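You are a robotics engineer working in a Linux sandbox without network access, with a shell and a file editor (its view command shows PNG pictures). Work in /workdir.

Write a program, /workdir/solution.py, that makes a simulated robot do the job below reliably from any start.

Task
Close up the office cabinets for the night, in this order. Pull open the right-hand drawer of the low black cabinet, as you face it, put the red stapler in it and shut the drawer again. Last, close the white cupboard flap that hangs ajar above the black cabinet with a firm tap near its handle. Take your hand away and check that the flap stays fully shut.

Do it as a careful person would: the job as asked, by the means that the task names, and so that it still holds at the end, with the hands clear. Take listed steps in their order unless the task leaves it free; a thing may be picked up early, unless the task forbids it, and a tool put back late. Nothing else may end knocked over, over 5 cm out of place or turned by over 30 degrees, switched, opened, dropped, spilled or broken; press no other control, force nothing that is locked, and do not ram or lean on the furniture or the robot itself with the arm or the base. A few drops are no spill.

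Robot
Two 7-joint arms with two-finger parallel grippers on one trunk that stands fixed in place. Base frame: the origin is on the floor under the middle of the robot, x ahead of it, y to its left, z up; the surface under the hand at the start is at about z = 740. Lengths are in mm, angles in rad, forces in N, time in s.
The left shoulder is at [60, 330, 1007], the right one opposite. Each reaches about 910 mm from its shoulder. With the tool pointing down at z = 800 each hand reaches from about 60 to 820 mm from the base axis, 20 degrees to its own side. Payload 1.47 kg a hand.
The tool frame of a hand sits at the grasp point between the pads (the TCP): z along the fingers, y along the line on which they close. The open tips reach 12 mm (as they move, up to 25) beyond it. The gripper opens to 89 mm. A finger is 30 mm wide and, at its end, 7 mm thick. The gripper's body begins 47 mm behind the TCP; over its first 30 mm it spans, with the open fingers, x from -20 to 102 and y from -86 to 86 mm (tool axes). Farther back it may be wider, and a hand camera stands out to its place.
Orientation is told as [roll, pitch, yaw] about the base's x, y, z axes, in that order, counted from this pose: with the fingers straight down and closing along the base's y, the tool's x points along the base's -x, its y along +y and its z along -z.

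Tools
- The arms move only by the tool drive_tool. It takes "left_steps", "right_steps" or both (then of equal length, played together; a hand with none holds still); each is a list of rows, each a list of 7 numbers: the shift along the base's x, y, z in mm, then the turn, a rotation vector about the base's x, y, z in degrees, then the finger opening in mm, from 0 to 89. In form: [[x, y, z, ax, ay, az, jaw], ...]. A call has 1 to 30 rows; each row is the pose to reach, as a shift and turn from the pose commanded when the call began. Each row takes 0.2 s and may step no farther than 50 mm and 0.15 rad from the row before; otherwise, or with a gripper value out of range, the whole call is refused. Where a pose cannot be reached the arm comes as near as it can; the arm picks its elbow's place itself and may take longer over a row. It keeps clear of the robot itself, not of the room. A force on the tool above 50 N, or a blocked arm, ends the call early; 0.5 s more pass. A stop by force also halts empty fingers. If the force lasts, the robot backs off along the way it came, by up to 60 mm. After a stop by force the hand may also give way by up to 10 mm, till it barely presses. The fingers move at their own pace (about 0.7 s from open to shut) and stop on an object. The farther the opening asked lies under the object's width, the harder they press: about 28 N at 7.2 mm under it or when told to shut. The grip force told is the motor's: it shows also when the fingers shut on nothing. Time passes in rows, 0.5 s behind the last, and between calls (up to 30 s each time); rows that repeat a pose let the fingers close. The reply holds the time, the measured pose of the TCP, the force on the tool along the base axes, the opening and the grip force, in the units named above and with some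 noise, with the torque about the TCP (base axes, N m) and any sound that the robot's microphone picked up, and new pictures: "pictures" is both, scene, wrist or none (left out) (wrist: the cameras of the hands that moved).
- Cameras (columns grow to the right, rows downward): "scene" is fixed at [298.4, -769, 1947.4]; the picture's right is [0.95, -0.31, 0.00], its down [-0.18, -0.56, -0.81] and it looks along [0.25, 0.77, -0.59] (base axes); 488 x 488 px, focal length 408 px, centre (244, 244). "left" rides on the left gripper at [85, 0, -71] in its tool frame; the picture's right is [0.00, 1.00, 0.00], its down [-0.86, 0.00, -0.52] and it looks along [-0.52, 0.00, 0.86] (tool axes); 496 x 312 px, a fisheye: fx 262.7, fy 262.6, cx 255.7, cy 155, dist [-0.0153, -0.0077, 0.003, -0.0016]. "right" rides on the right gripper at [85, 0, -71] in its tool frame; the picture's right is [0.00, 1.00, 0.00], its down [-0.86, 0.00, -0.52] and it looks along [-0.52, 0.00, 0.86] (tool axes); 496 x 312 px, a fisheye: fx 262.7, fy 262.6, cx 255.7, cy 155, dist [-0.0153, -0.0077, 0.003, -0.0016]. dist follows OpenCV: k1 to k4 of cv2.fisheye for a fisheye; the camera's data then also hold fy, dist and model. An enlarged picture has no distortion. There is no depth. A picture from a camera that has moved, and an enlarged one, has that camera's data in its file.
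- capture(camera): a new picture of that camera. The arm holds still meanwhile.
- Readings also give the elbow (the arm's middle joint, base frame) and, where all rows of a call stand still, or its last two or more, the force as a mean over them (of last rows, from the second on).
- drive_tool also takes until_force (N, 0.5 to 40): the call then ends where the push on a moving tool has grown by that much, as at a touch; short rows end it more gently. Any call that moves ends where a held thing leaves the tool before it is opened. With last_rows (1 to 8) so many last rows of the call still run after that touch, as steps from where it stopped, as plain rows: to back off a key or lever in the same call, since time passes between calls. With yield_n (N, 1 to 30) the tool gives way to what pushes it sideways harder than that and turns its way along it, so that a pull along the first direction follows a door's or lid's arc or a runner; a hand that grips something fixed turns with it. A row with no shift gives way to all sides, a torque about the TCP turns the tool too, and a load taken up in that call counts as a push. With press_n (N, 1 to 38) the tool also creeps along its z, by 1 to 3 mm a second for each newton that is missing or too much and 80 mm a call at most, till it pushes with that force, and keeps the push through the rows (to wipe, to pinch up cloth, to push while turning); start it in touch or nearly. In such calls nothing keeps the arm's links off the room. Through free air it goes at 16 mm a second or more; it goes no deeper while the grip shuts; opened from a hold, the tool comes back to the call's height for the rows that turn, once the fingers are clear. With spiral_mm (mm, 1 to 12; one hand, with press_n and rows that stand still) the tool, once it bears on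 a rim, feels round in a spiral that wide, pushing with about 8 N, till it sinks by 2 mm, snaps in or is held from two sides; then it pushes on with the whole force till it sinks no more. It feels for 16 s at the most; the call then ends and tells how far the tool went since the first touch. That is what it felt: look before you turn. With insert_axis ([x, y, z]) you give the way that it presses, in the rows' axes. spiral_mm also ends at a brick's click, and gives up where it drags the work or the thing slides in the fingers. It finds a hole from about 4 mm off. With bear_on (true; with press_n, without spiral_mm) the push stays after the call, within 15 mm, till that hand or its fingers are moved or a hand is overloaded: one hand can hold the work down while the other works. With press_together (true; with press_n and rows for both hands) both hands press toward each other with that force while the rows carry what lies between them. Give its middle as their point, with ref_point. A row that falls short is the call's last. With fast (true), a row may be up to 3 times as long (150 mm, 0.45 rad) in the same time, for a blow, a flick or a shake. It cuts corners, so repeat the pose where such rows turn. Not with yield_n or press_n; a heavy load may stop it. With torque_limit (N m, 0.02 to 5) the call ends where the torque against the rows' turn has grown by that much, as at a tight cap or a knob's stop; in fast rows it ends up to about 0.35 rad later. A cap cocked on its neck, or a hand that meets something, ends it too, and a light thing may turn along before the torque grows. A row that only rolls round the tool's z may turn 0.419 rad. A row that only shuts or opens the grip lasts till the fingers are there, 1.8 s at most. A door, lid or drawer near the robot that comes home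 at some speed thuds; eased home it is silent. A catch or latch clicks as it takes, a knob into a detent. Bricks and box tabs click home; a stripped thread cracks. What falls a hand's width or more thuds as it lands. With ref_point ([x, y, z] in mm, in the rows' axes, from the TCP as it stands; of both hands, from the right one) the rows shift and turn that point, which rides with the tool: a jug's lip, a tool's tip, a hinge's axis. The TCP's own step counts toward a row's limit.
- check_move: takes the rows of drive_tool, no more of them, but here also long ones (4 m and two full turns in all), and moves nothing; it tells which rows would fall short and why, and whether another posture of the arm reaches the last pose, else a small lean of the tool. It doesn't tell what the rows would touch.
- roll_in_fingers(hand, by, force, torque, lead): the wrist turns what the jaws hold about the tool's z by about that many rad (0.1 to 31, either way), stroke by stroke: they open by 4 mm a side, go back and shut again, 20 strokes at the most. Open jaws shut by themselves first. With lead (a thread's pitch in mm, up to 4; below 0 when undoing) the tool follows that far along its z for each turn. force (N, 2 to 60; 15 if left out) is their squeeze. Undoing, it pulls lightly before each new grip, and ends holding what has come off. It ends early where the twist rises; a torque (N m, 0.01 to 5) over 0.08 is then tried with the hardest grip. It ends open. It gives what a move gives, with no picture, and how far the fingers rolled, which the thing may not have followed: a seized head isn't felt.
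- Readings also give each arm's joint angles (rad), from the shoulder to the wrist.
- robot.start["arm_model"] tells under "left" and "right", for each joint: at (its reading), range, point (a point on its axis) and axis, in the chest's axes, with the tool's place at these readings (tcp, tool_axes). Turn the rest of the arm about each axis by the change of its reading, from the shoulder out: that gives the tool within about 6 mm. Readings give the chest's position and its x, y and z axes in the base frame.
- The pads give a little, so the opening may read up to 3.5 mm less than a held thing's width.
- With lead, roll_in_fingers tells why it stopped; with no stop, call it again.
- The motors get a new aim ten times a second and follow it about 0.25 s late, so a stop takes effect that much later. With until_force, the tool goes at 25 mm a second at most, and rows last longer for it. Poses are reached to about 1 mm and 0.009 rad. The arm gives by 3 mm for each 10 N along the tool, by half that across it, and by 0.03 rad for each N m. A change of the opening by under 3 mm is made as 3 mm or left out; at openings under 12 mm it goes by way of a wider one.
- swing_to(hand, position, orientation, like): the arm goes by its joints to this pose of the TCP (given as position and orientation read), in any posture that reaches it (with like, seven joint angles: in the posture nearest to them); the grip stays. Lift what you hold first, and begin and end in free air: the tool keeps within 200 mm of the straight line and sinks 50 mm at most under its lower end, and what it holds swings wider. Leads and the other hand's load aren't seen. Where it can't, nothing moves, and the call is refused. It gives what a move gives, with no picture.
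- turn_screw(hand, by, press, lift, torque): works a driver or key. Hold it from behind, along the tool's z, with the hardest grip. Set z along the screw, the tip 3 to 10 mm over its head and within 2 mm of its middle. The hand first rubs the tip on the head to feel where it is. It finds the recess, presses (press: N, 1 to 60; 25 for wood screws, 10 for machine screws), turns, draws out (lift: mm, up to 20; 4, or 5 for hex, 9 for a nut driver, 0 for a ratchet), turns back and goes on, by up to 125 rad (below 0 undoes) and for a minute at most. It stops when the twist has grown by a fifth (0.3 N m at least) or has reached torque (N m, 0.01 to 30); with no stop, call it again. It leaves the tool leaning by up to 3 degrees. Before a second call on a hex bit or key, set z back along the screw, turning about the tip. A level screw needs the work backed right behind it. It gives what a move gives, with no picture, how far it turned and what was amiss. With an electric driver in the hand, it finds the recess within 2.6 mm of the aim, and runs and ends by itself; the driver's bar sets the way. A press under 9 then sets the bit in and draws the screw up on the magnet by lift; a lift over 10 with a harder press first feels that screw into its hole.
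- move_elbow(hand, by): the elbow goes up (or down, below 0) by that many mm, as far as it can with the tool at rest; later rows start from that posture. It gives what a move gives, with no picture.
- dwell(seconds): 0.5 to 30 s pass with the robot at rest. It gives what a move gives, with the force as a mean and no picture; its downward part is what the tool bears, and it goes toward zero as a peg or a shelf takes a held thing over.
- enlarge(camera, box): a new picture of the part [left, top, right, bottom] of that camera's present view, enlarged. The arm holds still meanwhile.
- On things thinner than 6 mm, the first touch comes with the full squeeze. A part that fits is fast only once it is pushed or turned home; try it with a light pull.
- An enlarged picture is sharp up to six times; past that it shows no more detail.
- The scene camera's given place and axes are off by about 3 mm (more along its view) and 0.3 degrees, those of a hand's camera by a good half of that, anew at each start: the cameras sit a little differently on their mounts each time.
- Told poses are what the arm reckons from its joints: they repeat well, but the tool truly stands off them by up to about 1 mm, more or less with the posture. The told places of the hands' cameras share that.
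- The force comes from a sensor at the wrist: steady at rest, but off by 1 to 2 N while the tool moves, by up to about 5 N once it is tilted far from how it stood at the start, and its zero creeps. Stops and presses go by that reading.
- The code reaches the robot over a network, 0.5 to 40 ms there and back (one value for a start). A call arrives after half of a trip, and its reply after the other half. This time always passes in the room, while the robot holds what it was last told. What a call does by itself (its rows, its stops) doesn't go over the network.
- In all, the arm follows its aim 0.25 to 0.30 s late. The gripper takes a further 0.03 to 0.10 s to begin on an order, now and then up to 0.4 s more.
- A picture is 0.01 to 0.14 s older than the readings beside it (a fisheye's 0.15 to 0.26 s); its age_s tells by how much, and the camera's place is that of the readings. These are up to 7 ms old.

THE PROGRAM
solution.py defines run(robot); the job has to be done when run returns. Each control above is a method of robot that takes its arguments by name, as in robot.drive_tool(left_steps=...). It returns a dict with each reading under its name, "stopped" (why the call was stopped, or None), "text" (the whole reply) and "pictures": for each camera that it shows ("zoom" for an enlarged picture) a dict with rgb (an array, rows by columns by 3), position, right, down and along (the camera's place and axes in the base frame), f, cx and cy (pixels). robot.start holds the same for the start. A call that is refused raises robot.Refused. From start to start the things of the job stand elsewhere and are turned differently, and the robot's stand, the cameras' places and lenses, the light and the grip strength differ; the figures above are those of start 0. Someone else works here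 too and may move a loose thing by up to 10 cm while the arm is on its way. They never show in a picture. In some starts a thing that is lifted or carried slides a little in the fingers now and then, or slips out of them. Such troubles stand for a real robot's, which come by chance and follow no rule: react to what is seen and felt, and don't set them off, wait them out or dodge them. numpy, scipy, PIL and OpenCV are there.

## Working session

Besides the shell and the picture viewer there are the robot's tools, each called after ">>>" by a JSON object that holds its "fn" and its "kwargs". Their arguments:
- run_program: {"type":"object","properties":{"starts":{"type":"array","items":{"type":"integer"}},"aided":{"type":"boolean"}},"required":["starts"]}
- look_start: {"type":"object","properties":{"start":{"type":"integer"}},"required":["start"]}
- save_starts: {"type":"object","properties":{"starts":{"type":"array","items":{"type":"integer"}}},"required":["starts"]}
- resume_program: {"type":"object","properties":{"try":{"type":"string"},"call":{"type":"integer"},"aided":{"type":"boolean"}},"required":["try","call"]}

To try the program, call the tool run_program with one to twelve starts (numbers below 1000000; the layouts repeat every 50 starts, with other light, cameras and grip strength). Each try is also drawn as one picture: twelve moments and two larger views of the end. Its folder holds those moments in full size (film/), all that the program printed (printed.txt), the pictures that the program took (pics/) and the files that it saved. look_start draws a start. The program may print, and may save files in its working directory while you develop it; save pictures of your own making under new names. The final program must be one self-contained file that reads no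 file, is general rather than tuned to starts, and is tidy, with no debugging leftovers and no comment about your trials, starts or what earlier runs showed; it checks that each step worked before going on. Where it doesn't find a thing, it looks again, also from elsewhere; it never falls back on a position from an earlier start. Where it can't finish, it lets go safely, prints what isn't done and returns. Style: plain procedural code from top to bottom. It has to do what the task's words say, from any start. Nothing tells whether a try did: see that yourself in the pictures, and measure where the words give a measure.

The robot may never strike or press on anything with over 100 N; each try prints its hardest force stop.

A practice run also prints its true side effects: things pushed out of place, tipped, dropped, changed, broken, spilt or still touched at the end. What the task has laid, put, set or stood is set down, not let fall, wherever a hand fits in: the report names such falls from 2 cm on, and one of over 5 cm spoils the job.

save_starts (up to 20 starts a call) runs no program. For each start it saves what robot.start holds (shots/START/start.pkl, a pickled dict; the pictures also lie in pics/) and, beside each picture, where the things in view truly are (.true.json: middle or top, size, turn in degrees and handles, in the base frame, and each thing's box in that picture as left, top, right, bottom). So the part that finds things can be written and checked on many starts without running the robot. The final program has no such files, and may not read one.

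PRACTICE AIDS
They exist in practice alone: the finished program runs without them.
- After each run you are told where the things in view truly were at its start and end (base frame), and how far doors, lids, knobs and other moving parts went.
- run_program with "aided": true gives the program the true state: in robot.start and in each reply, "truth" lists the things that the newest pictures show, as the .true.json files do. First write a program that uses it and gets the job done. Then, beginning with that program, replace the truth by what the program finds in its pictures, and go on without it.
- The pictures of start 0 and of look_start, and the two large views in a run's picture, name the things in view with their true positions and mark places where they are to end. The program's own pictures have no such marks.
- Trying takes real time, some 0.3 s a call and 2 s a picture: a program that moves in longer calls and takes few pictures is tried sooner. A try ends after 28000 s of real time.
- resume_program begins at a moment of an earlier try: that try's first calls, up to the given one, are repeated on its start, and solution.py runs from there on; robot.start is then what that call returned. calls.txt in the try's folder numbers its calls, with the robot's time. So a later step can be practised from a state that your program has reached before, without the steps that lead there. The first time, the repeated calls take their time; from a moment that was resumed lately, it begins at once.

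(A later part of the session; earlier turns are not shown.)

```bash
cd /workdir && cat src/a_head.py src/b_move.py; cat tools/resume.py tools/exp_head.py
```

```text
"""Close up the office cabinets: stapler into the right-hand drawer, then tap the flap shut.

The left arm does the work. Places are told in the cabinet's frame: its origin is on the
floor under the middle of the shut drawer's handle, x runs to the right along the front,
y into the cabinet and z up. Where that frame stands is found from pictures at each run.
Lengths are in mm; headings, pitches and rolls are in degrees.
"""
from contextlib import suppress
from itertools import accumulate, chain, islice, product
from types import SimpleNamespace

import cv2
import numpy as np
from scipy import ndimage
from scipy.optimize import least_squares, minimize
from scipy.spatial.transform import Rotation

# Sizes of the furniture and the stapler.
COUNTER_Z = 955.0
DRAWER_FLOOR_Z = 812.0
HANDLE_Z = 858.0
HANDLE_LENGTH = 200.0
HANDLE_STANDOFF = 30.0
WALL_Y = 222.0
FLAP_HINGE_Z = 1778.0
FLAP_HEIGHT = 413.0
FLAP_MIDDLE_X = -204.0
FLAP_WIDTH = 604.0
FLAP_HANDLE_DOWN = 358.0
FLAP_AJAR = 20.0
STAPLER_LENGTH = 150.0
STAPLER_WIDTH = 38.0
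STAPLER_BOX = (-STAPLER_LENGTH / 2, STAPLER_LENGTH / 2, -STAPLER_WIDTH / 2, STAPLER_WIDTH / 2, 0, 61)

# What the arm keeps clear of, as boxes: x from, x to, y from, y to, z from, z to.
FIXED_BOXES = {
    "counter": (-1130, 800, 15, 600, 912, COUNTER_Z),
    "fronts": (-1130, 800, HANDLE_STANDOFF, 600, 0, 912),
    "other handles": (-1130, -230, -8, 30, 0, 870),
    "door handle": (100, 230, -8, 30, 0, 760),
    "papers": (-890, -250, 20, 230, COUNTER_Z, 967),
    "binders": (-1130, -460, WALL_Y, 600, 900, 1290),
    "archive": (-460, -20, 250, 600, 900, 1200),
    "cupboards": (-1130, 105, WALL_Y, 600, 1360, 2400),
    "wall": (105, 800, WALL_Y, 600, 900, 2400),
    "tall cupboard": (-2000, -1120, WALL_Y, 600, 0, 2400),
    "bottles": (157, 475, 105, 190, 900, 1270),
    "side table": (-15, 800, -1700, -228, 0, 742),
}
# The robot's own plate, mast and head, in the base frame.
ROBOT_BOXES = [(-170, 150, -460, 460, 0, 745), (-145, -65, -40, 40, 0, 1500), (-190, 30, -130, 130, 1450, 1750)]

# The arm as balls: link, middle (from the shoulder, with the arm upright) and radius.
ARM_BALLS = np.array([
    (1, 0, -70, 0, 60), (1, 0, -70, 70, 60), (1, 0, 0, 110, 60), (1, 0, 0, 180, 58),
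    (2, 15, -15, 235, 60), (2, 52, -25, 293, 60), (2, 52, 25, 293, 60),
    (3, 52, 80, 293, 58), (3, 10, 80, 340, 58), (3, -25, 65, 390, 58),
    (3, -25, 0, 390, 58), (3, -25, 0, 450, 55),
    (4, -25, 10, 510, 55), (4, -25, 55, 565, 55), (4, -25, 65, 635, 52),
    (5, -25, 0, 635, 52), (5, -60, 0, 670, 52), (5, -101, 0, 630, 52), (5, -101, 0, 685, 50),
], float)
# The hand without its fingers as balls: middle (tool axes) and radius.
HAND_BALLS = np.array([
    (0, -30, -68, 36), (0, 0, -68, 34), (0, 30, -68, 36), (0, -22, -115, 44), (0, 22, -115, 44),
    (0, 0, -160, 48), (0, 50, -165, 18), (-44, 0, -100, 30), (88, 0, -80, 30), (55, 0, -108, 18),
], float)
NO_LOAD = np.zeros((0, 4))
LEAST_GAP = 3.0
LEAST_ELBOW_BEND = 0.68
JOINT_MARGIN = 0.08
LARGEST_TURN = 2.6


class Trouble(Exception):
    """A step can't be finished."""


# ---------------------------------------------------------------- poses

def frame(position=(0, 0, 0), heading=0.0):
    """The upright frame at a position, turned about z by heading."""
    result = np.eye(4)
    result[:3, :3] = Rotation.from_euler("z", heading, degrees=True).as_matrix()
    result[:3, 3] = position
    return result


def hand_pose(position, heading, pitch, roll=0.0):
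    """The tool pointing along heading and pitch below level; at roll 0 its camera is on top."""
    result = frame(position)
    angles = [heading, pitch + 90, roll + 180]
    result[:3, :3] = Rotation.from_euler("ZYZ", angles, degrees=True).as_matrix()
    return result


def shifted(pose, by):
    return frame(by) @ pose


def backed(pose, distance):
    """The pose drawn back along the tool's own z."""
    return pose @ frame((0, 0, -distance))


def turned_about(pose, point, angle):
    """The pose turned about the upright line through a point."""
    return frame(point, angle) @ shifted(pose, -point)


def carry(pose, points):
    """Points given in a frame, told in that frame's parent."""
    return np.asarray(points, float) @ pose[:3, :3].T + pose[:3, 3]


def turn_between(start, end):
    return Rotation.from_matrix(end[:3, :3] @ start[:3, :3].T).as_rotvec()


def steps_through(start, poses, step=40.0):
    """Straight lines from start through the poses, cut into steps that a row can make."""
    result = []
    for end in poses:
        shift, turn = end[:3, 3] - start[:3, 3], turn_between(start, end)
        count = int(max(np.linalg.norm(shift) / step, np.linalg.norm(turn) / step * 300)) + 1
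        parts = np.arange(1, count + 1)[:, None] / count
        steps = np.tile(start, (count, 1, 1))
        steps[:, :3, 3] += parts * shift
        steps[:, :3, :3] = Rotation.from_rotvec(parts * turn).as_matrix() @ start[:3, :3]
        result.extend(steps)
        start = end
    return result


def flap_frame(angle):
    """At the middle of the flap's hinge: x along it, y into the panel, z up the panel."""
    result = frame((FLAP_MIDDLE_X, WALL_Y, FLAP_HINGE_Z))
    result[:3, :3] = Rotation.from_euler("x", -angle, degrees=True).as_matrix()
    return result


# ---------------------------------------------------------------- the arm's model

def joint_moves(axes, points, angles):
    """How each link is moved when the joints turn by these angles."""
    moves = np.tile(np.eye(4), (len(angles), 1, 1))
    moves[:, :3, :3] = Rotation.from_rotvec(axes * np.array(angles)[:, None]).as_matrix()
    moves[:, :3, 3] = points - np.einsum("nij,nj->ni", moves[:, :3, :3], points)
    return np.array(list(accumulate(moves, np.matmul)))


def moved_axes(moves, axes, points):
    turns = moves[:, :3, :3]
    return (np.einsum("nij,nj->ni", turns, axes),
            np.einsum("nij,nj->ni", turns, points) + moves[:, :3, 3])


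def tool_pose(arm, joints):
    return joint_moves(arm.axes, arm.points, joints)[-1] @ arm.tool


def upright_arm(start, side):
    """An arm's joint axes and tool in the base frame, with all joints at zero."""
    model = start["arm_model"][side]
    axes, points = np.array(model["axis"]), np.array(model["point"]) + start["chest position"]
    axes /= np.linalg.norm(axes, axis=1, keepdims=True)
    tool = frame(np.add(model["tcp"], start["chest position"]))
    tool[:3, :3] = Rotation.from_matrix(np.transpose(model["tool_axes"])).as_matrix()
    moves = joint_moves(axes, points, -np.array(model["at"]))
    axes, points = moved_axes(moves, axes, points)
    return SimpleNamespace(axes=axes, points=points, tool=moves[-1] @ tool,
                           range=np.array(model["range"]))


def hand_balls(jaw):
    """The hand with its fingers at this opening as balls, in the tool's axes."""
    tip = 25 - 13 * (jaw / 89) ** 2
    finger = np.array([(-11, 4, tip - 4, 5), (11, 4, tip - 4, 5), (-9, 7, tip - 18, 8),
                       (9, 7, tip - 18, 8), (0, 10, tip - 44, 16), (0, 30, tip - 78, 16)])
    finger[:, 1] += jaw / 2
    return np.vstack([HAND_BALLS, finger, finger * (1, -1, 1, 1)])


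def body_balls(arm, joints, jaw, load=NO_LOAD):
    """Middles (base frame) and radii of the balls that cover an arm, its hand and its load."""
    moves = joint_moves(arm.axes, arm.points, joints)
    own = moves[ARM_BALLS[:, 0].astype(int)]
    links = np.einsum("nij,nj->ni", own[:, :3, :3], ARM_BALLS[:, 1:4] + arm.points[0])
    hand = np.vstack([hand_balls(jaw), load])
    middles = np.vstack([links + own[:, :3, 3], carry(moves[-1] @ arm.tool, hand[:, :3])])
    return middles, np.r_[ARM_BALLS[:, 4], hand[:, 3]]


def next_posture(arm, joints, goal):
    """The joints that the arm takes on a short step to goal (base frame), or None."""
    start = joints
    for _ in range(8):
        moves = joint_moves(arm.axes, arm.points, joints)
        tool = moves[-1] @ arm.tool
        miss = np.r_[(goal[:3, 3] - tool[:3, 3]) / 300, turn_between(tool, goal)]
        if np.linalg.norm(miss) < 0.003:
            inside = np.abs(joints - arm.range.mean(1)) < np.ptp(arm.range, axis=1) / 2 - JOINT_MARGIN
            smooth = np.abs(joints - start).max() < 0.6
            return joints if inside.all() and smooth and joints[3] > LEAST_ELBOW_BEND else None
        axes, points = moved_axes(moves, arm.axes, arm.points)
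        jacobian = np.vstack([np.cross(axes, tool[:3, 3] - points).T / 300, axes.T])
        joints = joints + jacobian.T @ np.linalg.solve(jacobian @ jacobian.T + 1e-3 * np.eye(6), miss)
    return None


# ---------------------------------------------------------------- keeping clear

def room_boxes(job):
    """The furniture and the things on it as they are now: name, (frame, box in that frame)."""
    drawer, flap = frame((0, -job.drawer_out, 0)), flap_frame(job.flap_angle)
    half_flap, half_handle = FLAP_WIDTH / 2, HANDLE_LENGTH / 2 + 6
    boxes = {name: (np.eye(4), box) for name, box in FIXED_BOXES.items()}
    boxes.update({
        "drawer front": (drawer, (-216, 216, HANDLE_STANDOFF, 66, 783, 914)),
        "drawer handle": (drawer, (-half_handle, half_handle, -6, 30, HANDLE_Z - 6, HANDLE_Z + 6)),
        "drawer left": (drawer, (-210, -180, 50, 500, 783, 900)),
        "drawer right": (drawer, (180, 210, 50, 500, 783, 900)),
        "drawer floor": (drawer, (-210, 210, 50, 500, 783, DRAWER_FLOOR_Z)),
        "flap": (flap, (-half_flap, half_flap, 0, 20, -FLAP_HEIGHT, 0)),
        "flap handle": (flap, (-half_handle, half_handle, -38, 0,
                               -FLAP_HANDLE_DOWN - 7, -FLAP_HANDLE_DOWN + 7)),
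        "colour meter": (frame((105, -496, 740), -60), (-70, 70, -92, 92, 0, 232)),
    })
    if job.punch is not None:
        boxes["punch"] = (job.punch, (-60, 60, -55, 55, 0, 55))
        boxes["punch lever"] = (job.punch, (-58, 58, -55, 5, 0, 83))
    if job.stapler is not None:
        boxes["stapler"] = (job.stapler, STAPLER_BOX)
    return boxes


def packed(boxes):
    """A list of (frame, box) as three arrays: the inverse frames, the low corners, the high corners."""
    frames, sizes = (np.array(part, float) for part in zip(*boxes))
    return np.linalg.inv(frames), sizes[:, 0::2], sizes[:, 1::2]


def obstacles(job, without=()):
    """The boxes that are in the left arm's way now, placed in the base frame."""
    other = body_balls(job.arms["right"], job.now["right_joint angles"], 89)[0]
    own = [*ROBOT_BOXES, np.ravel([other.min(0) - 60, other.max(0) + 60], "F")]
    room = [(job.cabinet @ place, box) for name, (place, box) in room_boxes(job).items() if name not in without]
    return packed(room + [(np.eye(4), box) for box in own])


def gap(boxes, middles, radii):
    """The least distance between the balls (base frame) and the boxes."""
    frames, lows, highs = boxes
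    local = middles @ frames[:, :3, :3].transpose(0, 2, 1) + frames[:, None, :3, 3]
    outside = np.maximum(np.maximum(lows[:, None] - local, local - highs[:, None]), 0)
    return (np.linalg.norm(outside, axis=2) - radii).min()


def rehearse(job, joints, poses, jaw, without=(), load=NO_LOAD):
    """The joints after a move through the poses; None if it is out of reach or not clear."""
    if joints is None:
        return None
    arm, boxes = job.arms["left"], obstacles(job, without)
    start = tool_pose(arm, joints)
    least = min(LEAST_GAP, gap(boxes, *body_balls(arm, joints, jaw, load)) - 1)
    poses = [job.cabinet @ pose for pose in poses]
    if any(np.linalg.norm(turn_between(*leg)) > LARGEST_TURN for leg in zip([start, *poses], poses)):
        return None
    for step in steps_through(start, poses, 25.0):
        joints = next_posture(arm, joints, step)
        if joints is None or gap(boxes, *body_balls(arm, joints, jaw, load)) < least:
            return None
    return joints


# ---------------------------------------------------------------- moving

TOOL_AT_ZERO = np.diag([-1.0, 1.0, -1.0])
TRAVEL_Z = 1120.0
OVERVIEW = hand_pose((-90, -100, 1190), 45, 30)


def told_pose(job, side="left"):
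    """A tool's measured pose in the base frame."""
    pose = frame(job.now[side + "_position"])
    pose[:3, :3] = Rotation.from_euler("xyz", job.now[side + "_orientation"]).as_matrix() @ TOOL_AT_ZERO
    return pose


def hand(job):
    """The left tool's measured pose in the cabinet's frame."""
    return np.linalg.inv(job.cabinet) @ told_pose(job)


def joints_now(job, side="left"):
    return np.array(job.now[side + "_joint angles"])


def play(job, side, steps, jaw, **options):
    """Drive a tool over steps in the base frame. Returns why it was stopped, or None."""
    start = told_pose(job, side)
    for first in range(0, len(steps), 30):
        part = steps[first:first + 30]
        rows = [np.r_[step[:3, 3] - start[:3, 3], np.degrees(turn_between(start, step)), jaw].tolist()
                for step in part]
        job.now = job.robot.drive_tool(**{side + "_steps": rows}, **options)
        if job.now["stopped"]:
            break
        start = part[-1]
    return job.now["stopped"]


def drive(job, poses, step=40.0, **options):
    """Drive the left tool through poses in the cabinet's frame."""
    steps = steps_through(told_pose(job), [job.cabinet @ pose for pose in poses], step)
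    return play(job, "left", steps, job.jaw, **options)


def set_jaw(job, opening, **options):
    """Open or shut the fingers with the tool at rest. Returns the opening reached."""
    job.jaw = float(opening)
    play(job, "left", [told_pose(job)] * 3, job.jaw, **options)
    return job.now["left_grip_width"]


def supposing(job, **changes):
    """A copy of what is known, with changes, to plan a later move in."""
    return SimpleNamespace(**{**vars(job), **changes})


def at_travel_height(pose):
    return shifted(pose, (0, 0, max(0.0, TRAVEL_Z - pose[2, 3])))


def ways_to(job, goal, lead_in):
    """Lists of poses that end at goal, the plainest first. Some go by the lead-in poses."""
    here = hand(job)
    up = [at_travel_height(here), at_travel_height(goal)]
    yield [goal]
    if lead_in:
        yield [*lead_in, goal]
    yield [up[0], goal]
    yield [*up, goal]
    yield [shifted(goal, (0, 0, min(here[2, 3], TRAVEL_Z) - goal[2, 3])), goal]
    yield [up[0], OVERVIEW, *lead_in, goal]
    halfway = shifted(here, (goal[:3, 3] - here[:3, 3]) / 2 + (0, -60, -20))
    for roll in (-90, 90):
        yield [halfway @ frame(heading=roll), *lead_in, goal]


def detours_to(job, goal):
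    """Ways to goal by one pose that is drawn at random near the middle of the straight way."""
    steps, chance = steps_through(hand(job), [goal], 10.0), np.random.default_rng(0)
    for roll in (0, 180) * 20:
        middle = shifted(steps[len(steps) // 2], chance.normal((0, -30, 30), 70))
        yield [middle @ frame(heading=roll), goal]


def first_clear(job, ways, jaw, without=()):
    """The first way that is clear and the joints at its end, or (None, None)."""
    for way in ways:
        joints = rehearse(job, joints_now(job), way, jaw, without)
        if joints is not None:
            return way, joints
    return None, None


def plan_way(job, goal, jaw, lead_in=()):
    return first_clear(job, ways_to(job, goal, lead_in), jaw)


def follow(job, way, jaw=None):
    """Drive along a planned way through free air and make sure that the tool got there."""
    job.jaw = job.jaw if jaw is None else float(jaw)
    for poses, tolerance in ((way, 3.0), (way[-1:], 10.0)):
        stopped = drive(job, poses)
        if stopped:
            raise Trouble(f"the arm was stopped on its way: {stopped}")
        if np.linalg.norm(hand(job)[:3, 3] - way[-1][:3, 3]) < tolerance:
            return
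    raise Trouble("the arm did not get to its place")


def travel(job, goal):
    """Go to goal and open the fingers. False, with nothing moved, if there is no clear way."""
    way, _ = first_clear(job, chain(ways_to(job, goal, ()), detours_to(job, goal)), 89.0)
    if way:
        follow(job, way, 89.0)
    return way is not None


def go_to_overview(job):
    """Go to where the hand's camera overlooks the cabinet, in the posture it had there first."""
    if not travel(job, OVERVIEW):
        raise Trouble("there is no clear way for the arm")
    joints, boxes = joints_now(job), obstacles(job)
    if job.posture is None:
        job.posture = joints
    swing = (body_balls(job.arms["left"], between, job.jaw) for between in np.linspace(joints, job.posture, 20))
    if np.abs(joints - job.posture).max() > 0.25 and all(gap(boxes, *balls) > LEAST_GAP for balls in swing):
        with suppress(job.robot.Refused):
            job.now = job.robot.swing_to(hand="left", position=list(job.now["left_position"]),
                                         orientation=list(job.now["left_orientation"]),
                                         like=job.posture.tolist())


def withdraw(job, ways, without):
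    """Draw the hand back from the things named in without, by the first clear way."""
    way, _ = first_clear(job, ways, job.jaw, without)
    if way:
        follow(job, way)


def park_right_arm(job):
    """Turn the right arm outward about its shoulder, out of the way and out of the view."""
    shoulder, pose = job.arms["right"].points[0], told_pose(job, "right")
    arc = [turned_about(pose, shoulder, -turn) for turn in (25, 50)]
    play(job, "right", steps_through(pose, arc), 89.0)

def resumed(robot,run,index,jaw):
    d=pickle.load(open('/workdir/runs/%s/data.pkl'%run,'rb'))[index]
    return SimpleNamespace(robot=robot,now=robot.start,arms=pickle.load(open('/workdir/tmp/arms.pkl','rb')),jaw=jaw,posture=None,cabinet=d['cabinet'],drawer_out=d['out'],flap_angle=20.,stapler=d['stapler'],punch=frame((-168,162,955),20))
def inhand(job,tag=''):
    r=job.robot.capture(camera='left'); T={t['name']:t for t in r['truth']}; DATA.append(dict(tag=tag,pic=r['pictures']['left'],truth=r['truth'],cabinet=job.cabinet,now={k:v for k,v in job.now.items() if k not in('pictures','arm_model')}))
    t=T.get('stapler'); print(tag,'t%.1f'%job.now['t'],'w',job.now['left_grip_width'],'gf',job.now['left_gripper_force'],t and (carry(np.linalg.inv(told_pose(job)),t['centre']).round(1),t['tilt']),(job.now['stopped'] or '')[:60])
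def run(robot):
    try: experiment(robot)
    finally: pickle.dump(DATA,open('data.pkl','wb'))
def tp(job,tag=''):
    r=job.robot.capture(camera='left'); T={t['name']:t for t in r['truth']}; t=T.get('stapler'); C=np.linalg.inv(job.cabinet)
    print(tag,'t%.1f'%job.now['t'],'hand',hand(job)[:3,3].round(),'z',hand(job)[:3,2].round(2),'F',(np.array(job.now['left_force'])@job.cabinet[:3,:3]).round(1),'w',job.now['left_grip_width'],'| stapler',t and (carry(C,t['centre']).round(),t['tilt'],t['foot_top_z']),red_extent(r['pictures']['left']),(job.now['stopped'] or '')[:70],_extra(job.now) if 't' in job.now else '')
def rel(job,tag):
    r=job.robot.capture(camera='left'); T={t['name']:t for t in r['truth']}; t,a=T.get('stapler'),T.get('stapler arm'); H=np.linalg.inv(told_pose(job))
    if t is None: print(tag,'unseen',job.now['left_grip_width'],job.now['stopped']); return
    c=carry(H,t['centre']); u=carry(H,a['centre'])-c if a else np.zeros(3)
    print(tag,'t%.1f'%job.now['t'],hand(job)[:3,3].round(),'w',job.now['left_grip_width'],'Fz',job.now['left_force'][2],'centre',c.round(),'up',u.round(),'tilt',t['tilt'],t['foot_top_z'],red_extent(r['pictures']['left']),(job.now['stopped'] or '')[:50])
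```

```bash
cd /workdir && cat src/c0_cam.py src/c1_cab.py src/c2_fit.py; cat tools/spy.py; tail -n 30 solution.py
```

```text
# ---------------------------------------------------------------- pictures

RED = np.array([1.0, -1.0, 0.0])
BLUE = np.array([0.0, -1.2, 1.0])
# Where else to look from: a shift and a turn of the hand.
OTHER_VIEWS = [((70, 0, 0), 0), ((100, -20, 0), -10), ((-60, -40, 40), 10), ((0, -80, 60), 0)]


def look(job):
    """A picture from the left hand's camera, taken once the arm has come to rest."""
    job.now = job.robot.dwell(seconds=0.5)
    return job.robot.capture(camera="left")["pictures"]["left"]


def pictures_from(job, *views):
    """Pictures from these poses and, for as long as more are asked for, from others near them."""
    for (shift, turn), view in product([((0, 0, 0), 0), *OTHER_VIEWS], views):
        if travel(job, shifted(turned_about(view, view[:3, 3], turn), shift)):
            yield look(job)


def camera_axes(picture):
    return np.array([picture["right"], picture["down"], picture["along"]])


def bent(picture, angle):
    """How far from the centre, in focal lengths, a ray at this angle meets the picture."""
    if picture.get("model") != "fisheye":
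        return np.tan(np.minimum(angle, 1.5))
    angle = np.minimum(angle, 1.5)
    return angle * np.polyval([*picture["dist"][::-1], 1.0], angle ** 2)


def project(picture, points):
    """The pixels (column, row) at which points in the base frame are seen."""
    local = (points - picture["position"]) @ camera_axes(picture).T
    aside = np.hypot(local[..., 0], local[..., 1]) + 1e-9
    scale = bent(picture, np.arctan2(aside, local[..., 2])) / aside
    focal = np.array([picture["f"], picture.get("fy", picture["f"])])
    return local[..., :2] * scale[..., None] * focal + (picture["cx"] - 0.5, picture["cy"] - 0.5)


def sight_lines(picture, pixels):
    """Unit directions in the base frame along which these pixels look."""
    focal = np.array([picture["f"], picture.get("fy", picture["f"])])
    flat = (pixels - np.array([picture["cx"] - 0.5, picture["cy"] - 0.5])) / focal
    aside = np.linalg.norm(flat, axis=-1, keepdims=True) + 1e-9
    angles = np.linspace(0, 1.4, 500)
    angle = np.interp(aside, bent(picture, angles), angles)
    return np.concatenate([flat / aside * np.sin(angle), np.cos(angle)], -1) @ camera_axes(picture)


def log_brightness(picture, blur):
    return np.log(cv2.GaussianBlur(picture["rgb"].mean(2).astype(np.float32), (0, 0), blur) + 6)


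def values_at(job, picture, image, points):
    """What an image made from the picture holds where points in the cabinet's frame are seen."""
    pixels = project(picture, carry(job.cabinet, points))
    return ndimage.map_coordinates(image, [pixels[..., 1], pixels[..., 0]], order=1, mode="nearest")


def hidden_by_arms(job, picture):
    """Which pixels the arms and fingers may cover, and the picture's rim."""
    height, width = picture["rgb"].shape[:2]
    lines = sight_lines(picture, np.dstack(np.meshgrid(np.arange(width), np.arange(height))))
    hidden = np.ones((height, width), bool)
    hidden[1:-1, 1:-1] = False
    for side, arm in job.arms.items():
        middles, radii = body_balls(arm, joints_now(job, side), job.now[side + "_grip_width"])
        middles += (told_pose(job, side) - tool_pose(arm, joints_now(job, side)))[:3, 3]
        for middle, radius in zip(middles - picture["position"], radii):
            if np.linalg.norm(middle) > 2 * radius:
                hidden |= lines @ middle > np.sqrt(middle @ middle - radius ** 2)
    return cv2.dilate(hidden.astype(np.uint8), np.ones((7, 7))) > 0


def coloured_patches(picture, colour):
    """The border pixels of the patches of a colour (weights of red, green, blue), strongest first."""
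    rgb = cv2.GaussianBlur(picture["rgb"].astype(np.float32), (0, 0), 0.9)
    excess = rgb @ colour
    cores, count = ndimage.label(ndimage.binary_opening(excess > 0.25 * (rgb.max(2) + 12), iterations=2))
    weights = ndimage.sum(excess, cores, np.arange(1, count + 1))
    for label in np.argsort(-weights)[:6] + 1:
        core = cores == label
        level = np.percentile(excess[core], 70)
        patches = ndimage.label(ndimage.binary_opening(excess > 0.45 * level, np.ones((3, 3))))[0]
        patch = patches == np.bincount(patches[core], patches[core] > 0).argmax()
        if 80 < patch.sum() < patch.size / 3:
            yield np.argwhere(patch & ~ndimage.binary_erosion(patch))[:, ::-1]


def outline_of(job, picture, pixels, hidden):
    """How far a patch reaches in each direction across the line of sight to it.

    Directions in which something hidden may be cutting the patch short are marked as cut,
    and so are a few that lie between such directions.
    """
    lines = sight_lines(picture, pixels) @ job.cabinet[:3, :3]
    sight = lines.mean(0) / np.linalg.norm(lines.mean(0))
    lengthwise = np.linalg.svd(lines - np.outer(lines @ sight, sight), full_matrices=False)[2][0]
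    around = np.radians(np.arange(0, 360, 10))
    directions = np.outer(np.cos(around), lengthwise) + np.outer(np.sin(around), np.cross(sight, lengthwise))
    reach = lines @ directions.T / (lines @ sight)[:, None]
    outermost = reach > reach.max(0) - 1 / picture["f"]
    cut = outermost[hidden[pixels[:, 1], pixels[:, 0]]].any(0)
    return SimpleNamespace(eye=carry(np.linalg.inv(job.cabinet), picture["position"]), sight=sight,
                           lengthwise=lengthwise, directions=directions, reach=reach.max(0),
                           cut=ndimage.grey_closing(cut, 7, mode="wrap"))


def outline_misfit(outline, points):
    """By how many mm the hull of the points stands out from the outline, in each direction."""
    lines = points - outline.eye
    depth = np.maximum(lines @ outline.sight, 20)
    misfit = ((lines @ outline.directions.T / depth[:, None]).max(0) - outline.reach) * depth.mean()
    return np.where(outline.cut, np.minimum(misfit, 0), misfit)


# ---------------------------------------------------------------- finding the cabinet

SHADES = {"counter": 0.25, "fronts": 0.0, "papers": 0.55, "binders": 0.45, "archive": 0.2, "cupboards": 1.0,
          "flap": 1.0, "wall": 1.0, "tall cupboard": 1.0, "bottles": 0.85, "side table": 0.3}
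OTHER_SHADE = 0.35
LEAST_ROOM_MATCH = 0.5
LEAST_HANDLE_CONTRAST = 0.35


def shade_samples(job, picture, spacing):
    """The eye, and a grid of sight lines past the arms with the standardised brightness on each."""
    free = np.argwhere(~hidden_by_arms(job, picture)[spacing // 2::spacing, spacing // 2::spacing])
    rows, columns = (free * spacing + spacing // 2).T
    brightness = log_brightness(picture, spacing / 4)[rows, columns]
    return (picture["position"], sight_lines(picture, np.c_[columns, rows]),
            (brightness - brightness.mean()) / brightness.std())


def likeness(boxes, samples, places, heading):
    """For each place of the cabinet, how well its dark and white parts match the picture."""
    eye, lines, brightness = samples
    turn, nearest, shades = frame(heading=heading)[:3, :3], np.inf, OTHER_SHADE
    for to_box, low, high, shade in zip(*boxes, SHADES.values()):
        eyes = carry(to_box, (eye - places) @ turn).T[:, :, None]
        slowness = 1 / (to_box[:3, :3] @ turn.T @ lines.T + 1e-9)[:, None]
        first, second = ((side[:, None, None] - eyes) * slowness for side in (low, high))
        enter, leave = np.minimum(first, second).max(0), np.maximum(first, second).min(0)
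        hit = (0 < enter) & (enter < leave) & (enter < nearest)
        nearest, shades = np.where(hit, enter, nearest), np.where(hit, shade, shades)
    return shades @ brightness / len(brightness) / (shades.std(1) + 0.02)


def rough_cabinet(job, picture):
    """The cabinet's frame to a few cm from the room's dark and white parts, and how well they match."""
    room = room_boxes(job)
    boxes = packed([room[name] for name in SHADES])
    coarse, fine = (shade_samples(job, picture, spacing) for spacing in (20, 5))
    stands = np.array(list(product(range(-900, 301, 60), range(-800, -300, 60), [0])))
    guesses = []
    for heading in range(-120, 121, 6):
        places = carry(frame(heading=heading), -stands)
        scores = likeness(boxes, coarse, places, heading)
        guesses.append((-scores.max(), *places[scores.argmax(), :2], heading))
    fits = [minimize(lambda guess: -likeness(boxes, fine, np.array([[*guess[:2], 0]]), guess[2])[0], first,
                     method="Nelder-Mead", options={"initial_simplex": first + np.diag([40, 40, 4, 0])[:, :3],
                                                    "xatol": 0.5, "fatol": 1e-3})
            for first in np.array(sorted(guesses))[:4, 1:]]
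    best = min(fits, key=lambda fit: fit.fun)
    return frame((*best.x[:2], 0), best.x[2]), -best.fun


def handle_contrast(job, picture, image, guesses):
    """How clearly a bright bow handle stands out at each guess of (x, y, heading)."""
    bar = [((x, 0, HANDLE_Z), (0, 11, 0)) for x in np.linspace(-88, 88, 17)]
    posts = [((x, y, HANDLE_Z), (11, 0, 0)) for x in (-100, 100) for y in (11, 15, 19, 23, 27)]
    middles, aside = np.array(bar + posts).transpose(1, 0, 2)
    points = np.array([middles, middles - aside, middles + aside])
    turns = Rotation.from_euler("z", guesses[:, 2:], degrees=True).as_matrix()
    points = np.einsum("gij,spj->sgpi", turns, points) + (guesses * (1, 1, 0))[:, None]
    on, *beside = values_at(job, picture, image, points)
    return (on - np.maximum(*beside)).mean(1)


def find_handle(job, view, xs, ys, headings):
    """The pose on the floor under the drawer's handle, sought near these guesses."""
    guesses = np.array(list(product(xs, ys, headings)), float)
    for picture in pictures_from(job, view):
        image = log_brightness(picture, 1.2)
        first = guesses[handle_contrast(job, picture, image, guesses).argmax()]
        fit = minimize(lambda guess: -handle_contrast(job, picture, image, guess[None])[0], first,
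                       method="Nelder-Mead",
                       options={"initial_simplex": first + np.diag([2, 2, 1, 0])[:, :3], "xatol": 0.05})
        if -fit.fun > LEAST_HANDLE_CONTRAST:
            return frame((*fit.x[:2], 0), fit.x[2])
    raise Trouble("the drawer's handle is not to be seen")


def find_cabinet(job):
    """Find the cabinet roughly with the fixed camera, then closely by its drawer's handle."""
    park_right_arm(job)
    for _ in range(3):
        cabinet, match = rough_cabinet(job, job.robot.capture(camera="scene")["pictures"]["scene"])
        if match > LEAST_ROOM_MATCH:
            job.cabinet, near = cabinet, range(-60, 61, 4)
            job.cabinet = cabinet @ find_handle(job, OVERVIEW, near, near, range(-8, 9, 2))
            go_to_overview(job)
            return
    raise Trouble("the cabinet is not to be seen")


def measure_drawer(job):
    view = shifted(OVERVIEW, (0, -0.7 * job.drawer_out, 0))
    job.drawer_out = max(0.0, -find_handle(job, view, range(-12, 13, 4), range(-380, 21, 3), [0])[1, 3])


# ---------------------------------------------------------------- finding the stapler and the hole punch

# The red arm's cross-sections from mouth to hinge: x, half width, z of bottom, shoulder and top.
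RED_ARM_SECTIONS = [(-67, 7, 48, 55, 56), (-60, 14.5, 49, 55, 59), (-32, 17, 45, 54, 59), (0, 17.6, 40, 52, 57.5),
                    (35, 17, 35, 46, 51), (67, 15, 31, 39.5, 43), (71, 7, 32, 40, 41)]
RED_ARM = np.array([(x, side * share * half, z) for x, half, *heights in RED_ARM_SECTIONS
                    for share, z in zip((1, 1, 0.55), heights) for side in (-1, 1)])
BLUE_LEVER = np.array([(side * x, y, z) for x, y, z in [(49, -62, 84), (54, -40, 75), (49, 37, 41), (50, -23, 36)]
                       for side in (-1, 1)])
LARGEST_MISFIT = 4.0


def resting(roll):
    """The stapler's frame when it rests at the origin, upright (roll 0) or on a side (roll 90 or -90)."""
    pose = frame((0, 0, STAPLER_WIDTH / 2 if roll else 25))
    pose[:3, :3] = Rotation.from_euler("x", roll, degrees=True).as_matrix()
    return pose @ frame((0, 0, -25))


def fit_outline(outline, shape, rest, surface):
    """The poses of a shape resting on a surface that fit the outline, end for end, with their misfits."""
    points = carry(rest, shape)
    ends = outline.sight + 0.01 * np.outer((-1, 1), outline.lengthwise)
    ends = outline.eye + ends * (surface + points[:, 2].mean() - outline.eye[2]) / np.minimum(ends[:, 2:], -0.05)
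    along = np.degrees(np.arctan2(*(ends[1] - ends[0])[1::-1]))

    def placed(guess):
        return frame((*guess[:2], surface), guess[2])

    for heading in (along, along + 180):
        middle = ends.mean(0) - carry(frame(heading=heading), points.mean(0))
        fit = least_squares(lambda guess: outline_misfit(outline, carry(placed(guess), points)),
                            (*middle[:2], heading), max_nfev=30)
        yield np.sqrt(np.sum(fit.fun ** 2) / np.sum(~outline.cut)), placed(fit.x) @ rest


def in_drawer(job, pose):
    """Whether a pose lies on the part of the drawer's floor that can be seen."""
    x, y, z = pose[:3, 3]
    return z < HANDLE_Z and abs(x) < 190 and 50 - job.drawer_out < y < 70


def on_counter(pose):
    x, y, z = pose[:3, 3]
    return z > HANDLE_Z and abs(x) < 500 and 15 < y < 400


def sightings(job, picture, colour, shape, rolls, largest_cut):
    """The poses on the counter or in the drawer in which a coloured shape fits the picture, best first."""
    hidden = hidden_by_arms(job, picture)
    outlines = [outline_of(job, picture, pixels, hidden) for pixels in coloured_patches(picture, colour)]
    fits = [fit for outline, roll, surface in product(outlines, rolls, (COUNTER_Z, DRAWER_FLOOR_Z))
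            if outline.cut.mean() < largest_cut for fit in fit_outline(outline, shape, resting(roll), surface)]
    return [pose for misfit, pose in sorted(fits, key=lambda fit: fit[0])
            if (on_counter(pose) and misfit < LARGEST_MISFIT)
            or (in_drawer(job, pose) and misfit < 2 * LARGEST_MISFIT)]


def stapler_seen(job, picture):
    """Note where the stapler is, and the hole punch beside it, if the picture shows them whole."""
    job.punch = next(iter(sightings(job, picture, BLUE, BLUE_LEVER, [0], 0.3)), job.punch)
    poses = sightings(job, picture, RED, RED_ARM, (0, 90, -90), 0.3)
    job.stapler = next(iter(poses), job.stapler)
    return bool(poses)


def find_stapler(job):
    """Look for the stapler on the counter and in the drawer."""
    go_to_overview(job)
    pictures = pictures_from(job, OVERVIEW, shifted(OVERVIEW, (0, -140, -40)))
    if not any(stapler_seen(job, picture) for picture in pictures):
        raise Trouble("the stapler is not to be seen")


def stapler_stayed(job, picture, tolerance=12.0):
    """Whether a close picture shows the stapler where it is expected. If so, its pose is refined."""
    roll = 90 * round(job.stapler[2, 1])
    ends = [(-STAPLER_LENGTH / 2, 0, 25), (STAPLER_LENGTH / 2, 0, 25)]
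    for pose in sightings(job, picture, RED, RED_ARM, [roll], 0.9):
        if np.linalg.norm(carry(pose, ends) - carry(job.stapler, ends), axis=1).max() < tolerance:
            job.stapler = pose
            return True
    return False


def red_extent(picture):
    """The left, top, right and bottom of the strongest red patch in a picture."""
    pixels = next(coloured_patches(picture, RED), np.zeros((1, 2)))
    return np.r_[pixels.min(0), pixels.max(0)]


# ---------------------------------------------------------------- seeing how the flap stands

FLAP_VIEW = hand_pose((-400, -30, 1490), 80, 0)
LEAST_EDGE_CONTRAST = 0.2
LEAST_JOINT_WIDTH = 1.8


def joint_width(job, picture):
    """How wide the dark joint beside the flap's lower right corner looks, in mm.

    It is seen at a slant, so that the flap covers it unless it is fully home.
    """
    xs, zs = np.meshgrid(FLAP_WIDTH / 2 + np.arange(-40, 40, 0.5), np.arange(10, 85) - FLAP_HEIGHT)
    points = carry(flap_frame(0), np.dstack([xs, 0 * xs, zs]))
    profile = values_at(job, picture, picture["rgb"].mean(2), points).mean(0)
    darkness = 1 - profile / ndimage.grey_closing(profile, 50)
    return 20 * ndimage.uniform_filter1d(darkness, 40)[30:-30].max()


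def measure_flap(job):
    """Note the flap's angle from where its bright face ends. It is 0 only if the joint shows, too."""
    angles = np.arange(0, 35, 0.25)
    sides = [[(x, 0, z - FLAP_HEIGHT) for x in range(-280, 281, 10)] for z in (4, -4)]
    points = np.stack([carry(flap_frame(angle), sides) for angle in angles], 1)
    for picture in pictures_from(job, FLAP_VIEW):
        above, below = values_at(job, picture, log_brightness(picture, 1.0), points)
        # Edges lower down in the picture may belong to things on the counter, and count for less.
        contrast = (above - below).mean(1) - 0.005 * angles
        angle = angles[contrast.argmax()]
        if contrast.max() > LEAST_EDGE_CONTRAST:
            shut = angle < 3 and joint_width(job, picture) > LEAST_JOINT_WIDTH
            job.flap_angle = 0.0 if shut else max(angle, 0.5)
            return
    raise Trouble("the flap is not to be seen")

# ---- dev only
np.set_printoptions(precision=2,suppress=True,linewidth=200)
import pickle
def heading_of(pose): return np.degrees(np.arctan2(pose[1, 0], pose[0, 0]))
_log=open('trace.txt','w'); DATA=[]; _J=[]
def log(*a): print(*a,file=_log); _log.flush()
def _extra(r): return [l for l in r['text'].split('\n') if not l.startswith(('left','right','chest','t:','pictures','stopped'))] or ''
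_play=play
def play(job,side,steps,jaw,**o):
    s=_play(job,side,steps,jaw,**o)
    if job.cabinet is not None and side=="left":
        r=job.now; e=np.linalg.norm(told_pose(job)[:3,3]-steps[-1][:3,3])
        log('   play',side[0],'t%.0f n%d'%(r['t'],len(steps)),hand(job)[:3,3].round(),'miss %.0f'%e,'F',(np.array(r[side+'_force'])@job.cabinet[:3,:3]).round(1),'T',np.array(r[side+'_torque']),'w',r[side+'_grip_width'],'q',joints_now(job).round(1),o or '',(s or '')[:100],_extra(r))
    return s
def look(job):
    job.now = job.robot.dwell(seconds=0.5)
    r=job.robot.capture(camera="left"); pic=r["pictures"]["left"]
    DATA.append(dict(tag='look',pic=pic,truth=r.get('truth',[]),cabinet=job.cabinet,out=job.drawer_out,side="left",stapler=job.stapler,now={k:v for k,v in job.now.items() if k not in('pictures','arm_model')}))
    return pic
def _P(p): return None if p is None else '%s h%.0f r%.0f'%(p[:3,3].round(),heading_of(p),np.degrees(np.arctan2(p[2,1],p[2,2])))
def _true(job):
    T={t['name']:t for t in DATA[-1]['truth']} if DATA else {}
    o=[]
    if 'stapler' in T: t=T['stapler']; o.append('stapler '+_P(np.linalg.inv(job.cabinet)@frame(t['centre'][:2]+[t['foot_top_z'][0]],t['yaw']))+' tilt %d'%t['tilt'])
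    if 'right base drawer' in T: t=T['right base drawer']; o.append('handle %s out %.1f'%(carry(np.linalg.inv(job.cabinet),t['handles'][0]).round(),t['now']))
    if 'right cupboard flap' in T: o.append('flap %.1f'%T['right cupboard flap']['now'])
    return 'TRUE '+'; '.join(o) if o else ''
def _wrap(name,what):
    f=globals()[name]
    def g(job,*a,**k):
        try: r=f(job,*a,**k)
        except Trouble as e: log(name,'TROUBLE',e); raise
        if DATA and name!='plan_carry' and DATA[-1]['tag']=='look': DATA[-1]['tag']=name
        if what: log(name,'#%d'%(len(DATA)-1),r if isinstance(r,(bool,float,np.bool_)) else '',what(job),_true(job))
        return r
    globals()[name]=g
_wrap('find_cabinet',lambda j:_P(j.cabinet)); _wrap('measure_drawer',lambda j:'%.1f'%j.drawer_out); _wrap('measure_flap',lambda j:j.flap_angle)
_wrap('find_stapler',lambda j:(_P(j.stapler),'punch',_P(j.punch))); _wrap('stapler_stayed',lambda j:_P(j.stapler)); _wrap('joint_width',lambda j:''); _wrap('stapler_seen',lambda j:_P(j.stapler)); _wrap('lift_stapler',lambda j:(red_extent(DATA[-2]['pic']),red_extent(DATA[-1]['pic']),j.now['left_grip_width'],j.now['left_gripper_force'],'lean%.0f pitch%.0f h%.0f'%(np.degrees(np.arcsin(abs(hand(j)[2,1]))),np.degrees(np.arcsin(-hand(j)[2,2])),hand(j)[2,3]-967)))
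STEPS[0]=(STEPS[0][0],find_cabinet)
_run=run
def run(robot):
    try: _run(robot)
    finally: pickle.dump(DATA,open('data.pkl','wb'))
    globals()[name]=g
_wrap('find_cabinet',lambda j:_P(j.cabinet)); _wrap('measure_drawer',lambda j:'%.1f'%j.drawer_out); _wrap('measure_flap',lambda j:j.flap_angle)
_wrap('find_stapler',lambda j:(_P(j.stapler),'punch',_P(j.punch))); _wrap('stapler_stayed',lambda j:_P(j.stapler)); _wrap('joint_width',lambda j:''); _wrap('stapler_seen',lambda j:_P(j.stapler)); _wrap('lift_stapler',lambda j:(red_extent(DATA[-2]['pic']),red_extent(DATA[-1]['pic']),j.now['left_grip_width'],j.now['left_gripper_force'],'lean%.0f pitch%.0f h%.0f'%(np.degrees(np.arcsin(abs(hand(j)[2,1]))),np.degrees(np.arcsin(-hand(j)[2,2])),hand(j)[2,3]-967)))
STEPS[0]=(STEPS[0][0],find_cabinet)
_run=run
def run(robot):
    try: _run(robot)
    finally: pickle.dump(DATA,open('data.pkl','wb'))

def resumed(robot,run,index,jaw):
    d=pickle.load(open('/workdir/runs/%s/data.pkl'%run,'rb'))[index]
    return SimpleNamespace(robot=robot,now=robot.start,arms=pickle.load(open('/workdir/tmp/arms.pkl','rb')),jaw=jaw,posture=None,cabinet=d['cabinet'],drawer_out=d['out'],flap_angle=20.,stapler=d['stapler'],punch=frame((-168,162,955),20))
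def inhand(job,tag=''):
    r=job.robot.capture(camera='left'); T={t['name']:t for t in r['truth']}; DATA.append(dict(tag=tag,pic=r['pictures']['left'],truth=r['truth'],cabinet=job.cabinet,now={k:v for k,v in job.now.items() if k not in('pictures','arm_model')}))
    t=T.get('stapler'); print(tag,'t%.1f'%job.now['t'],'w',job.now['left_grip_width'],'gf',job.now['left_gripper_force'],t and (carry(np.linalg.inv(told_pose(job)),t['centre']).round(1),t['tilt']),(job.now['stopped'] or '')[:60])
def run(robot):
    try: experiment(robot)
    finally: pickle.dump(DATA,open('data.pkl','wb'))
def tp(job,tag=''):
    r=job.robot.capture(camera='left'); T={t['name']:t for t in r['truth']}; t=T.get('stapler'); C=np.linalg.inv(job.cabinet)
    print(tag,'t%.1f'%job.now['t'],'hand',hand(job)[:3,3].round(),'z',hand(job)[:3,2].round(2),'F',(np.array(job.now['left_force'])@job.cabinet[:3,:3]).round(1),'w',job.now['left_grip_width'],'| stapler',t and (carry(C,t['centre']).round(),t['tilt'],t['foot_top_z']),red_extent(r['pictures']['left']),(job.now['stopped'] or '')[:70],_extra(job.now) if 't' in job.now else '')
def rel(job,tag):
    r=job.robot.capture(camera='left'); T={t['name']:t for t in r['truth']}; t,a=T.get('stapler'),T.get('stapler arm'); H=np.linalg.inv(told_pose(job))
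    if t is None: print(tag,'unseen',job.now['left_grip_width'],job.now['stopped']); return
    c=carry(H,t['centre']); u=carry(H,a['centre'])-c if a else np.zeros(3)
    print(tag,'t%.1f'%job.now['t'],hand(job)[:3,3].round(),'w',job.now['left_grip_width'],'Fz',job.now['left_force'][2],'centre',c.round(),'up',u.round(),'tilt',t['tilt'],t['foot_top_z'],red_extent(r['pictures']['left']),(job.now['stopped'] or '')[:50])
def experiment(robot):
    job=resumed(robot,'035_start19',17,0.)
    for p,y in ((12,1),(12,1),(20,1),(20,1)):
        play(job,'left',[told_pose(job)]*15,0.,press_n=p,yield_n=y,insert_axis=[0,0,-1]); tp(job,'press%d'%p); print('   T',(np.array(job.now['left_torque'])@job.cabinet[:3,:3]).round(2))
```

```bash
cd /workdir && ls runs | tail -n 30; cat runs/035_start19/calls.txt | sed -n 55,100p | cut -c1-220; cat runs/035_start19/trace.txt | sed -n 40,110p | cut -c1-260
```

```text
029_start38
029_start39
030_start39
031_start31
032_start31
032_start33
033_start100
033_start101
033_start102
033_start103
033_start104
033_start105
033_start106
033_start107
033_start108
033_start109
033_start81
033_start83
034_start107
035_start19
035_start52
035_start60
035_start84
036_start19
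037_start19
038_start19
039_start19
040_start19
041_start19
042_start19
55 90.1 s drive_tool
56 91.1 s dwell
57 91.2 s capture
58 94.0 s drive_tool
59 95.0 s dwell
60 95.1 s capture
61 98.0 s drive_tool
62 99.0 s dwell
63 99.0 s capture
64 101.6 s drive_tool
65 102.6 s dwell
66 102.7 s capture
67 104.3 s drive_tool
68 105.3 s dwell
69 105.3 s capture
70 106.3 s drive_tool
71 107.3 s dwell
72 107.3 s capture
73 110.6 s drive_tool
74 111.7 s drive_tool
75 114.0 s drive_tool
76 115.5 s drive_tool
77 117.5 s drive_tool
78 118.3 s drive_tool
79 119.3 s dwell
80 119.3 s capture
81 120.9 s drive_tool
82 122.1 s drive_tool
83 123.2 s drive_tool
   play l t86 n4 [ -30.   73. 1094.] miss 1 F [-0.4 -0.1  1.4] T [0.03 0.03 0.  ] w 79.6 q [ 0.   0.5  0.3  1.3  0.2  0.8 -0.1]   
   play l t88 n6 [ -91. -101. 1190.] miss 1 F [-0.1 -0.6  1.8] T [0.02 0.17 0.02] w 88.4 q [ 0.4 -0.1  0.3  1.9 -1.   0.7  1.3]   
   play l t90 n1 [ -91. -100. 1190.] miss 1 F [ 0.  -0.3  2.4] T [0.   0.27 0.02] w 88.4 q [ 0.9 -0.1 -0.2  1.9 -1.   0.7  1.3]   
stapler_seen #12 True [ 21.  74. 955.] h-155 r0 TRUE stapler [ 20.  74. 955.] h-154 r0 tilt 0; handle [  -0. -296.  858.] out 296.7; flap 20.0
find_stapler #12  ('[ 21.  74. 955.] h-155 r0', 'punch', '[-168.  165.  955.] h20 r0') TRUE stapler [ 20.  74. 955.] h-154 r0 tilt 0; handle [  -0. -296.  858.] out 296.7; flap 20.0
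   play l t94 n6 [ -13.   57. 1082.] miss 1 F [-0.6 -0.5  1.3] T [ 0.01 -0.03  0.  ] w 79.6 q [ 0.4  0.6 -0.1  1.1  0.1  1.  -0. ]   
stapler_stayed #13 True [ 21.  74. 955.] h-154 r0 TRUE stapler [ 20.  74. 955.] h-154 r0 tilt 0; handle [  -0. -296.  858.] out 296.7; flap 20.0
   play l t98 n2 [   1.   65. 1026.] miss 1 F [-0.4 -0.6  1.3] T [ 0.03 -0.02  0.01] w 79.6 q [ 0.4  0.6 -0.1  1.2  0.1  0.8 -0. ] {'until_force': 4}  
stapler_stayed #14 True [ 21.  75. 955.] h-154 r0 TRUE stapler [ 20.  74. 955.] h-154 r0 tilt 0; handle [  -0. -296.  858.] out 296.7; flap 20.0
   play l t102 n2 [ 21.  74. 987.] miss 0 F [-0.5 -0.6  1. ] T [ 0.04 -0.05  0.01] w 79.6 q [ 0.4  0.8 -0.1  1.1  0.1  0.8 -0. ] {'until_force': 4}  
stapler_stayed #15 True [ 21.  75. 955.] h-155 r0 TRUE stapler [ 20.  74. 955.] h-154 r0 tilt 0; handle [  -0. -296.  858.] out 296.7; flap 20.0
   play l t104 n3 [ 21.  74. 987.] miss 0 F [-1.8  0.8  0.9] T [-0.01 -0.07 -0.02] w 37.6 q [ 0.4  0.8 -0.1  1.1  0.1  0.8 -0. ]   
stapler_stayed #16 True [ 21.  74. 955.] h-155 r0 TRUE stapler [ 21.  73. 955.] h-155 r0 tilt 0; handle [  -0. -296.  858.] out 296.7; flap 20.0
   play l t106 n1 [ 21.  75. 999.] miss 0 F [-0.5 -0.5 -0.9] T [ 0.02 -0.06  0.  ] w 37.6 q [ 0.4  0.8 -0.1  1.   0.1  0.9 -0. ]   
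lift_stapler #17 True (array([202,  57, 311, 311]), array([202,  57, 311, 311]), 37.6, 25.8, 'lean0 pitch62 h33') TRUE stapler [ 20.  74. 967.] h-154 r0 tilt 0; handle [  -0. -296.  858.] out 296.7; flap 20.0
   play l t111 n13 [  10. -103.  911.] miss 29 F [ 6.9  1.8 23.2] T [ 0.12 -0.31 -0.04] w 36.0 q [ 0.7  0.6 -0.2  1.7 -0.1  0.4  0.3]   
   play l t112 n9 [  11. -103.  907.] miss 80 F [-0.6 -0.1  1.2] T [-0.03  0.03 -0.02] w 36.0 q [ 0.7  0.6 -0.2  1.7 -0.1  0.4  0.3] {'until_force': 4} stopped in row 2 (left hand): the force on the tool changed by as much as was asked; the commanded p 
   play l t114 n3 [  11. -103.  907.] miss 0 F [-0.4 -0.3  1.1] T [0.01 0.01 0.  ] w 80.0 q [ 0.7  0.6 -0.2  1.7 -0.1  0.4  0.3]   
   play l t116 n4 [ -27. -119.  998.] miss 0 F [-0.4 -0.3  1.3] T [-0.01  0.   -0.01] w 80.0 q [ 0.8  0.3 -0.2  1.8 -0.1  0.5  0.4]   
   play l t118 n6 [ -90.  -99. 1191.] miss 1 F [-0.1 -0.4  1.8] T [-0.01  0.16  0.01] w 88.8 q [ 1.  -0.1 -0.3  1.9 -1.1  0.7  1.3]   
   play l t118 n1 [ -90. -101. 1189.] miss 1 F [-0.1 -0.3  1.9] T [ 0.    0.18 -0.01] w 88.8 q [ 1.  -0.1 -0.3  1.9 -1.1  0.7  1.3]   
stapler_seen #18 True [ 46. -60. 812.] h-147 r0 TRUE stapler [ 46. -62. 812.] h-147 r0 tilt 0; handle [  -1. -296.  858.] out 297.2; flap 20.0
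find_stapler #18  ('[ 46. -60. 812.] h-147 r0', 'punch', '[-168.  164.  955.] h20 r0') TRUE stapler [ 46. -62. 812.] h-147 r0 tilt 0; handle [  -1. -296.  858.] out 297.2; flap 20.0
   play l t121 n3 [ -90. -101. 1189.] miss 0 F [-0.4 -0.4  1.8] T [-0.01  0.16 -0.02] w 80.0 q [ 1.  -0.1 -0.3  1.9 -1.1  0.7  1.3]   
   play l t122 n3 [-139. -150. 1252.] miss 1 F [-0.1 -0.1  2. ] T [-0.01  0.22 -0.03] w 80.0 q [ 1.  -0.2 -0.2  1.9 -1.   0.9  1.2]   
   play l t123 n3 [ -91.  -99. 1192.] miss 2 F [-0.6 -0.9  2.5] T [-0.01  0.19 -0.01] w 88.8 q [ 1.  -0.1 -0.3  1.9 -1.1  0.7  1.3]   
```

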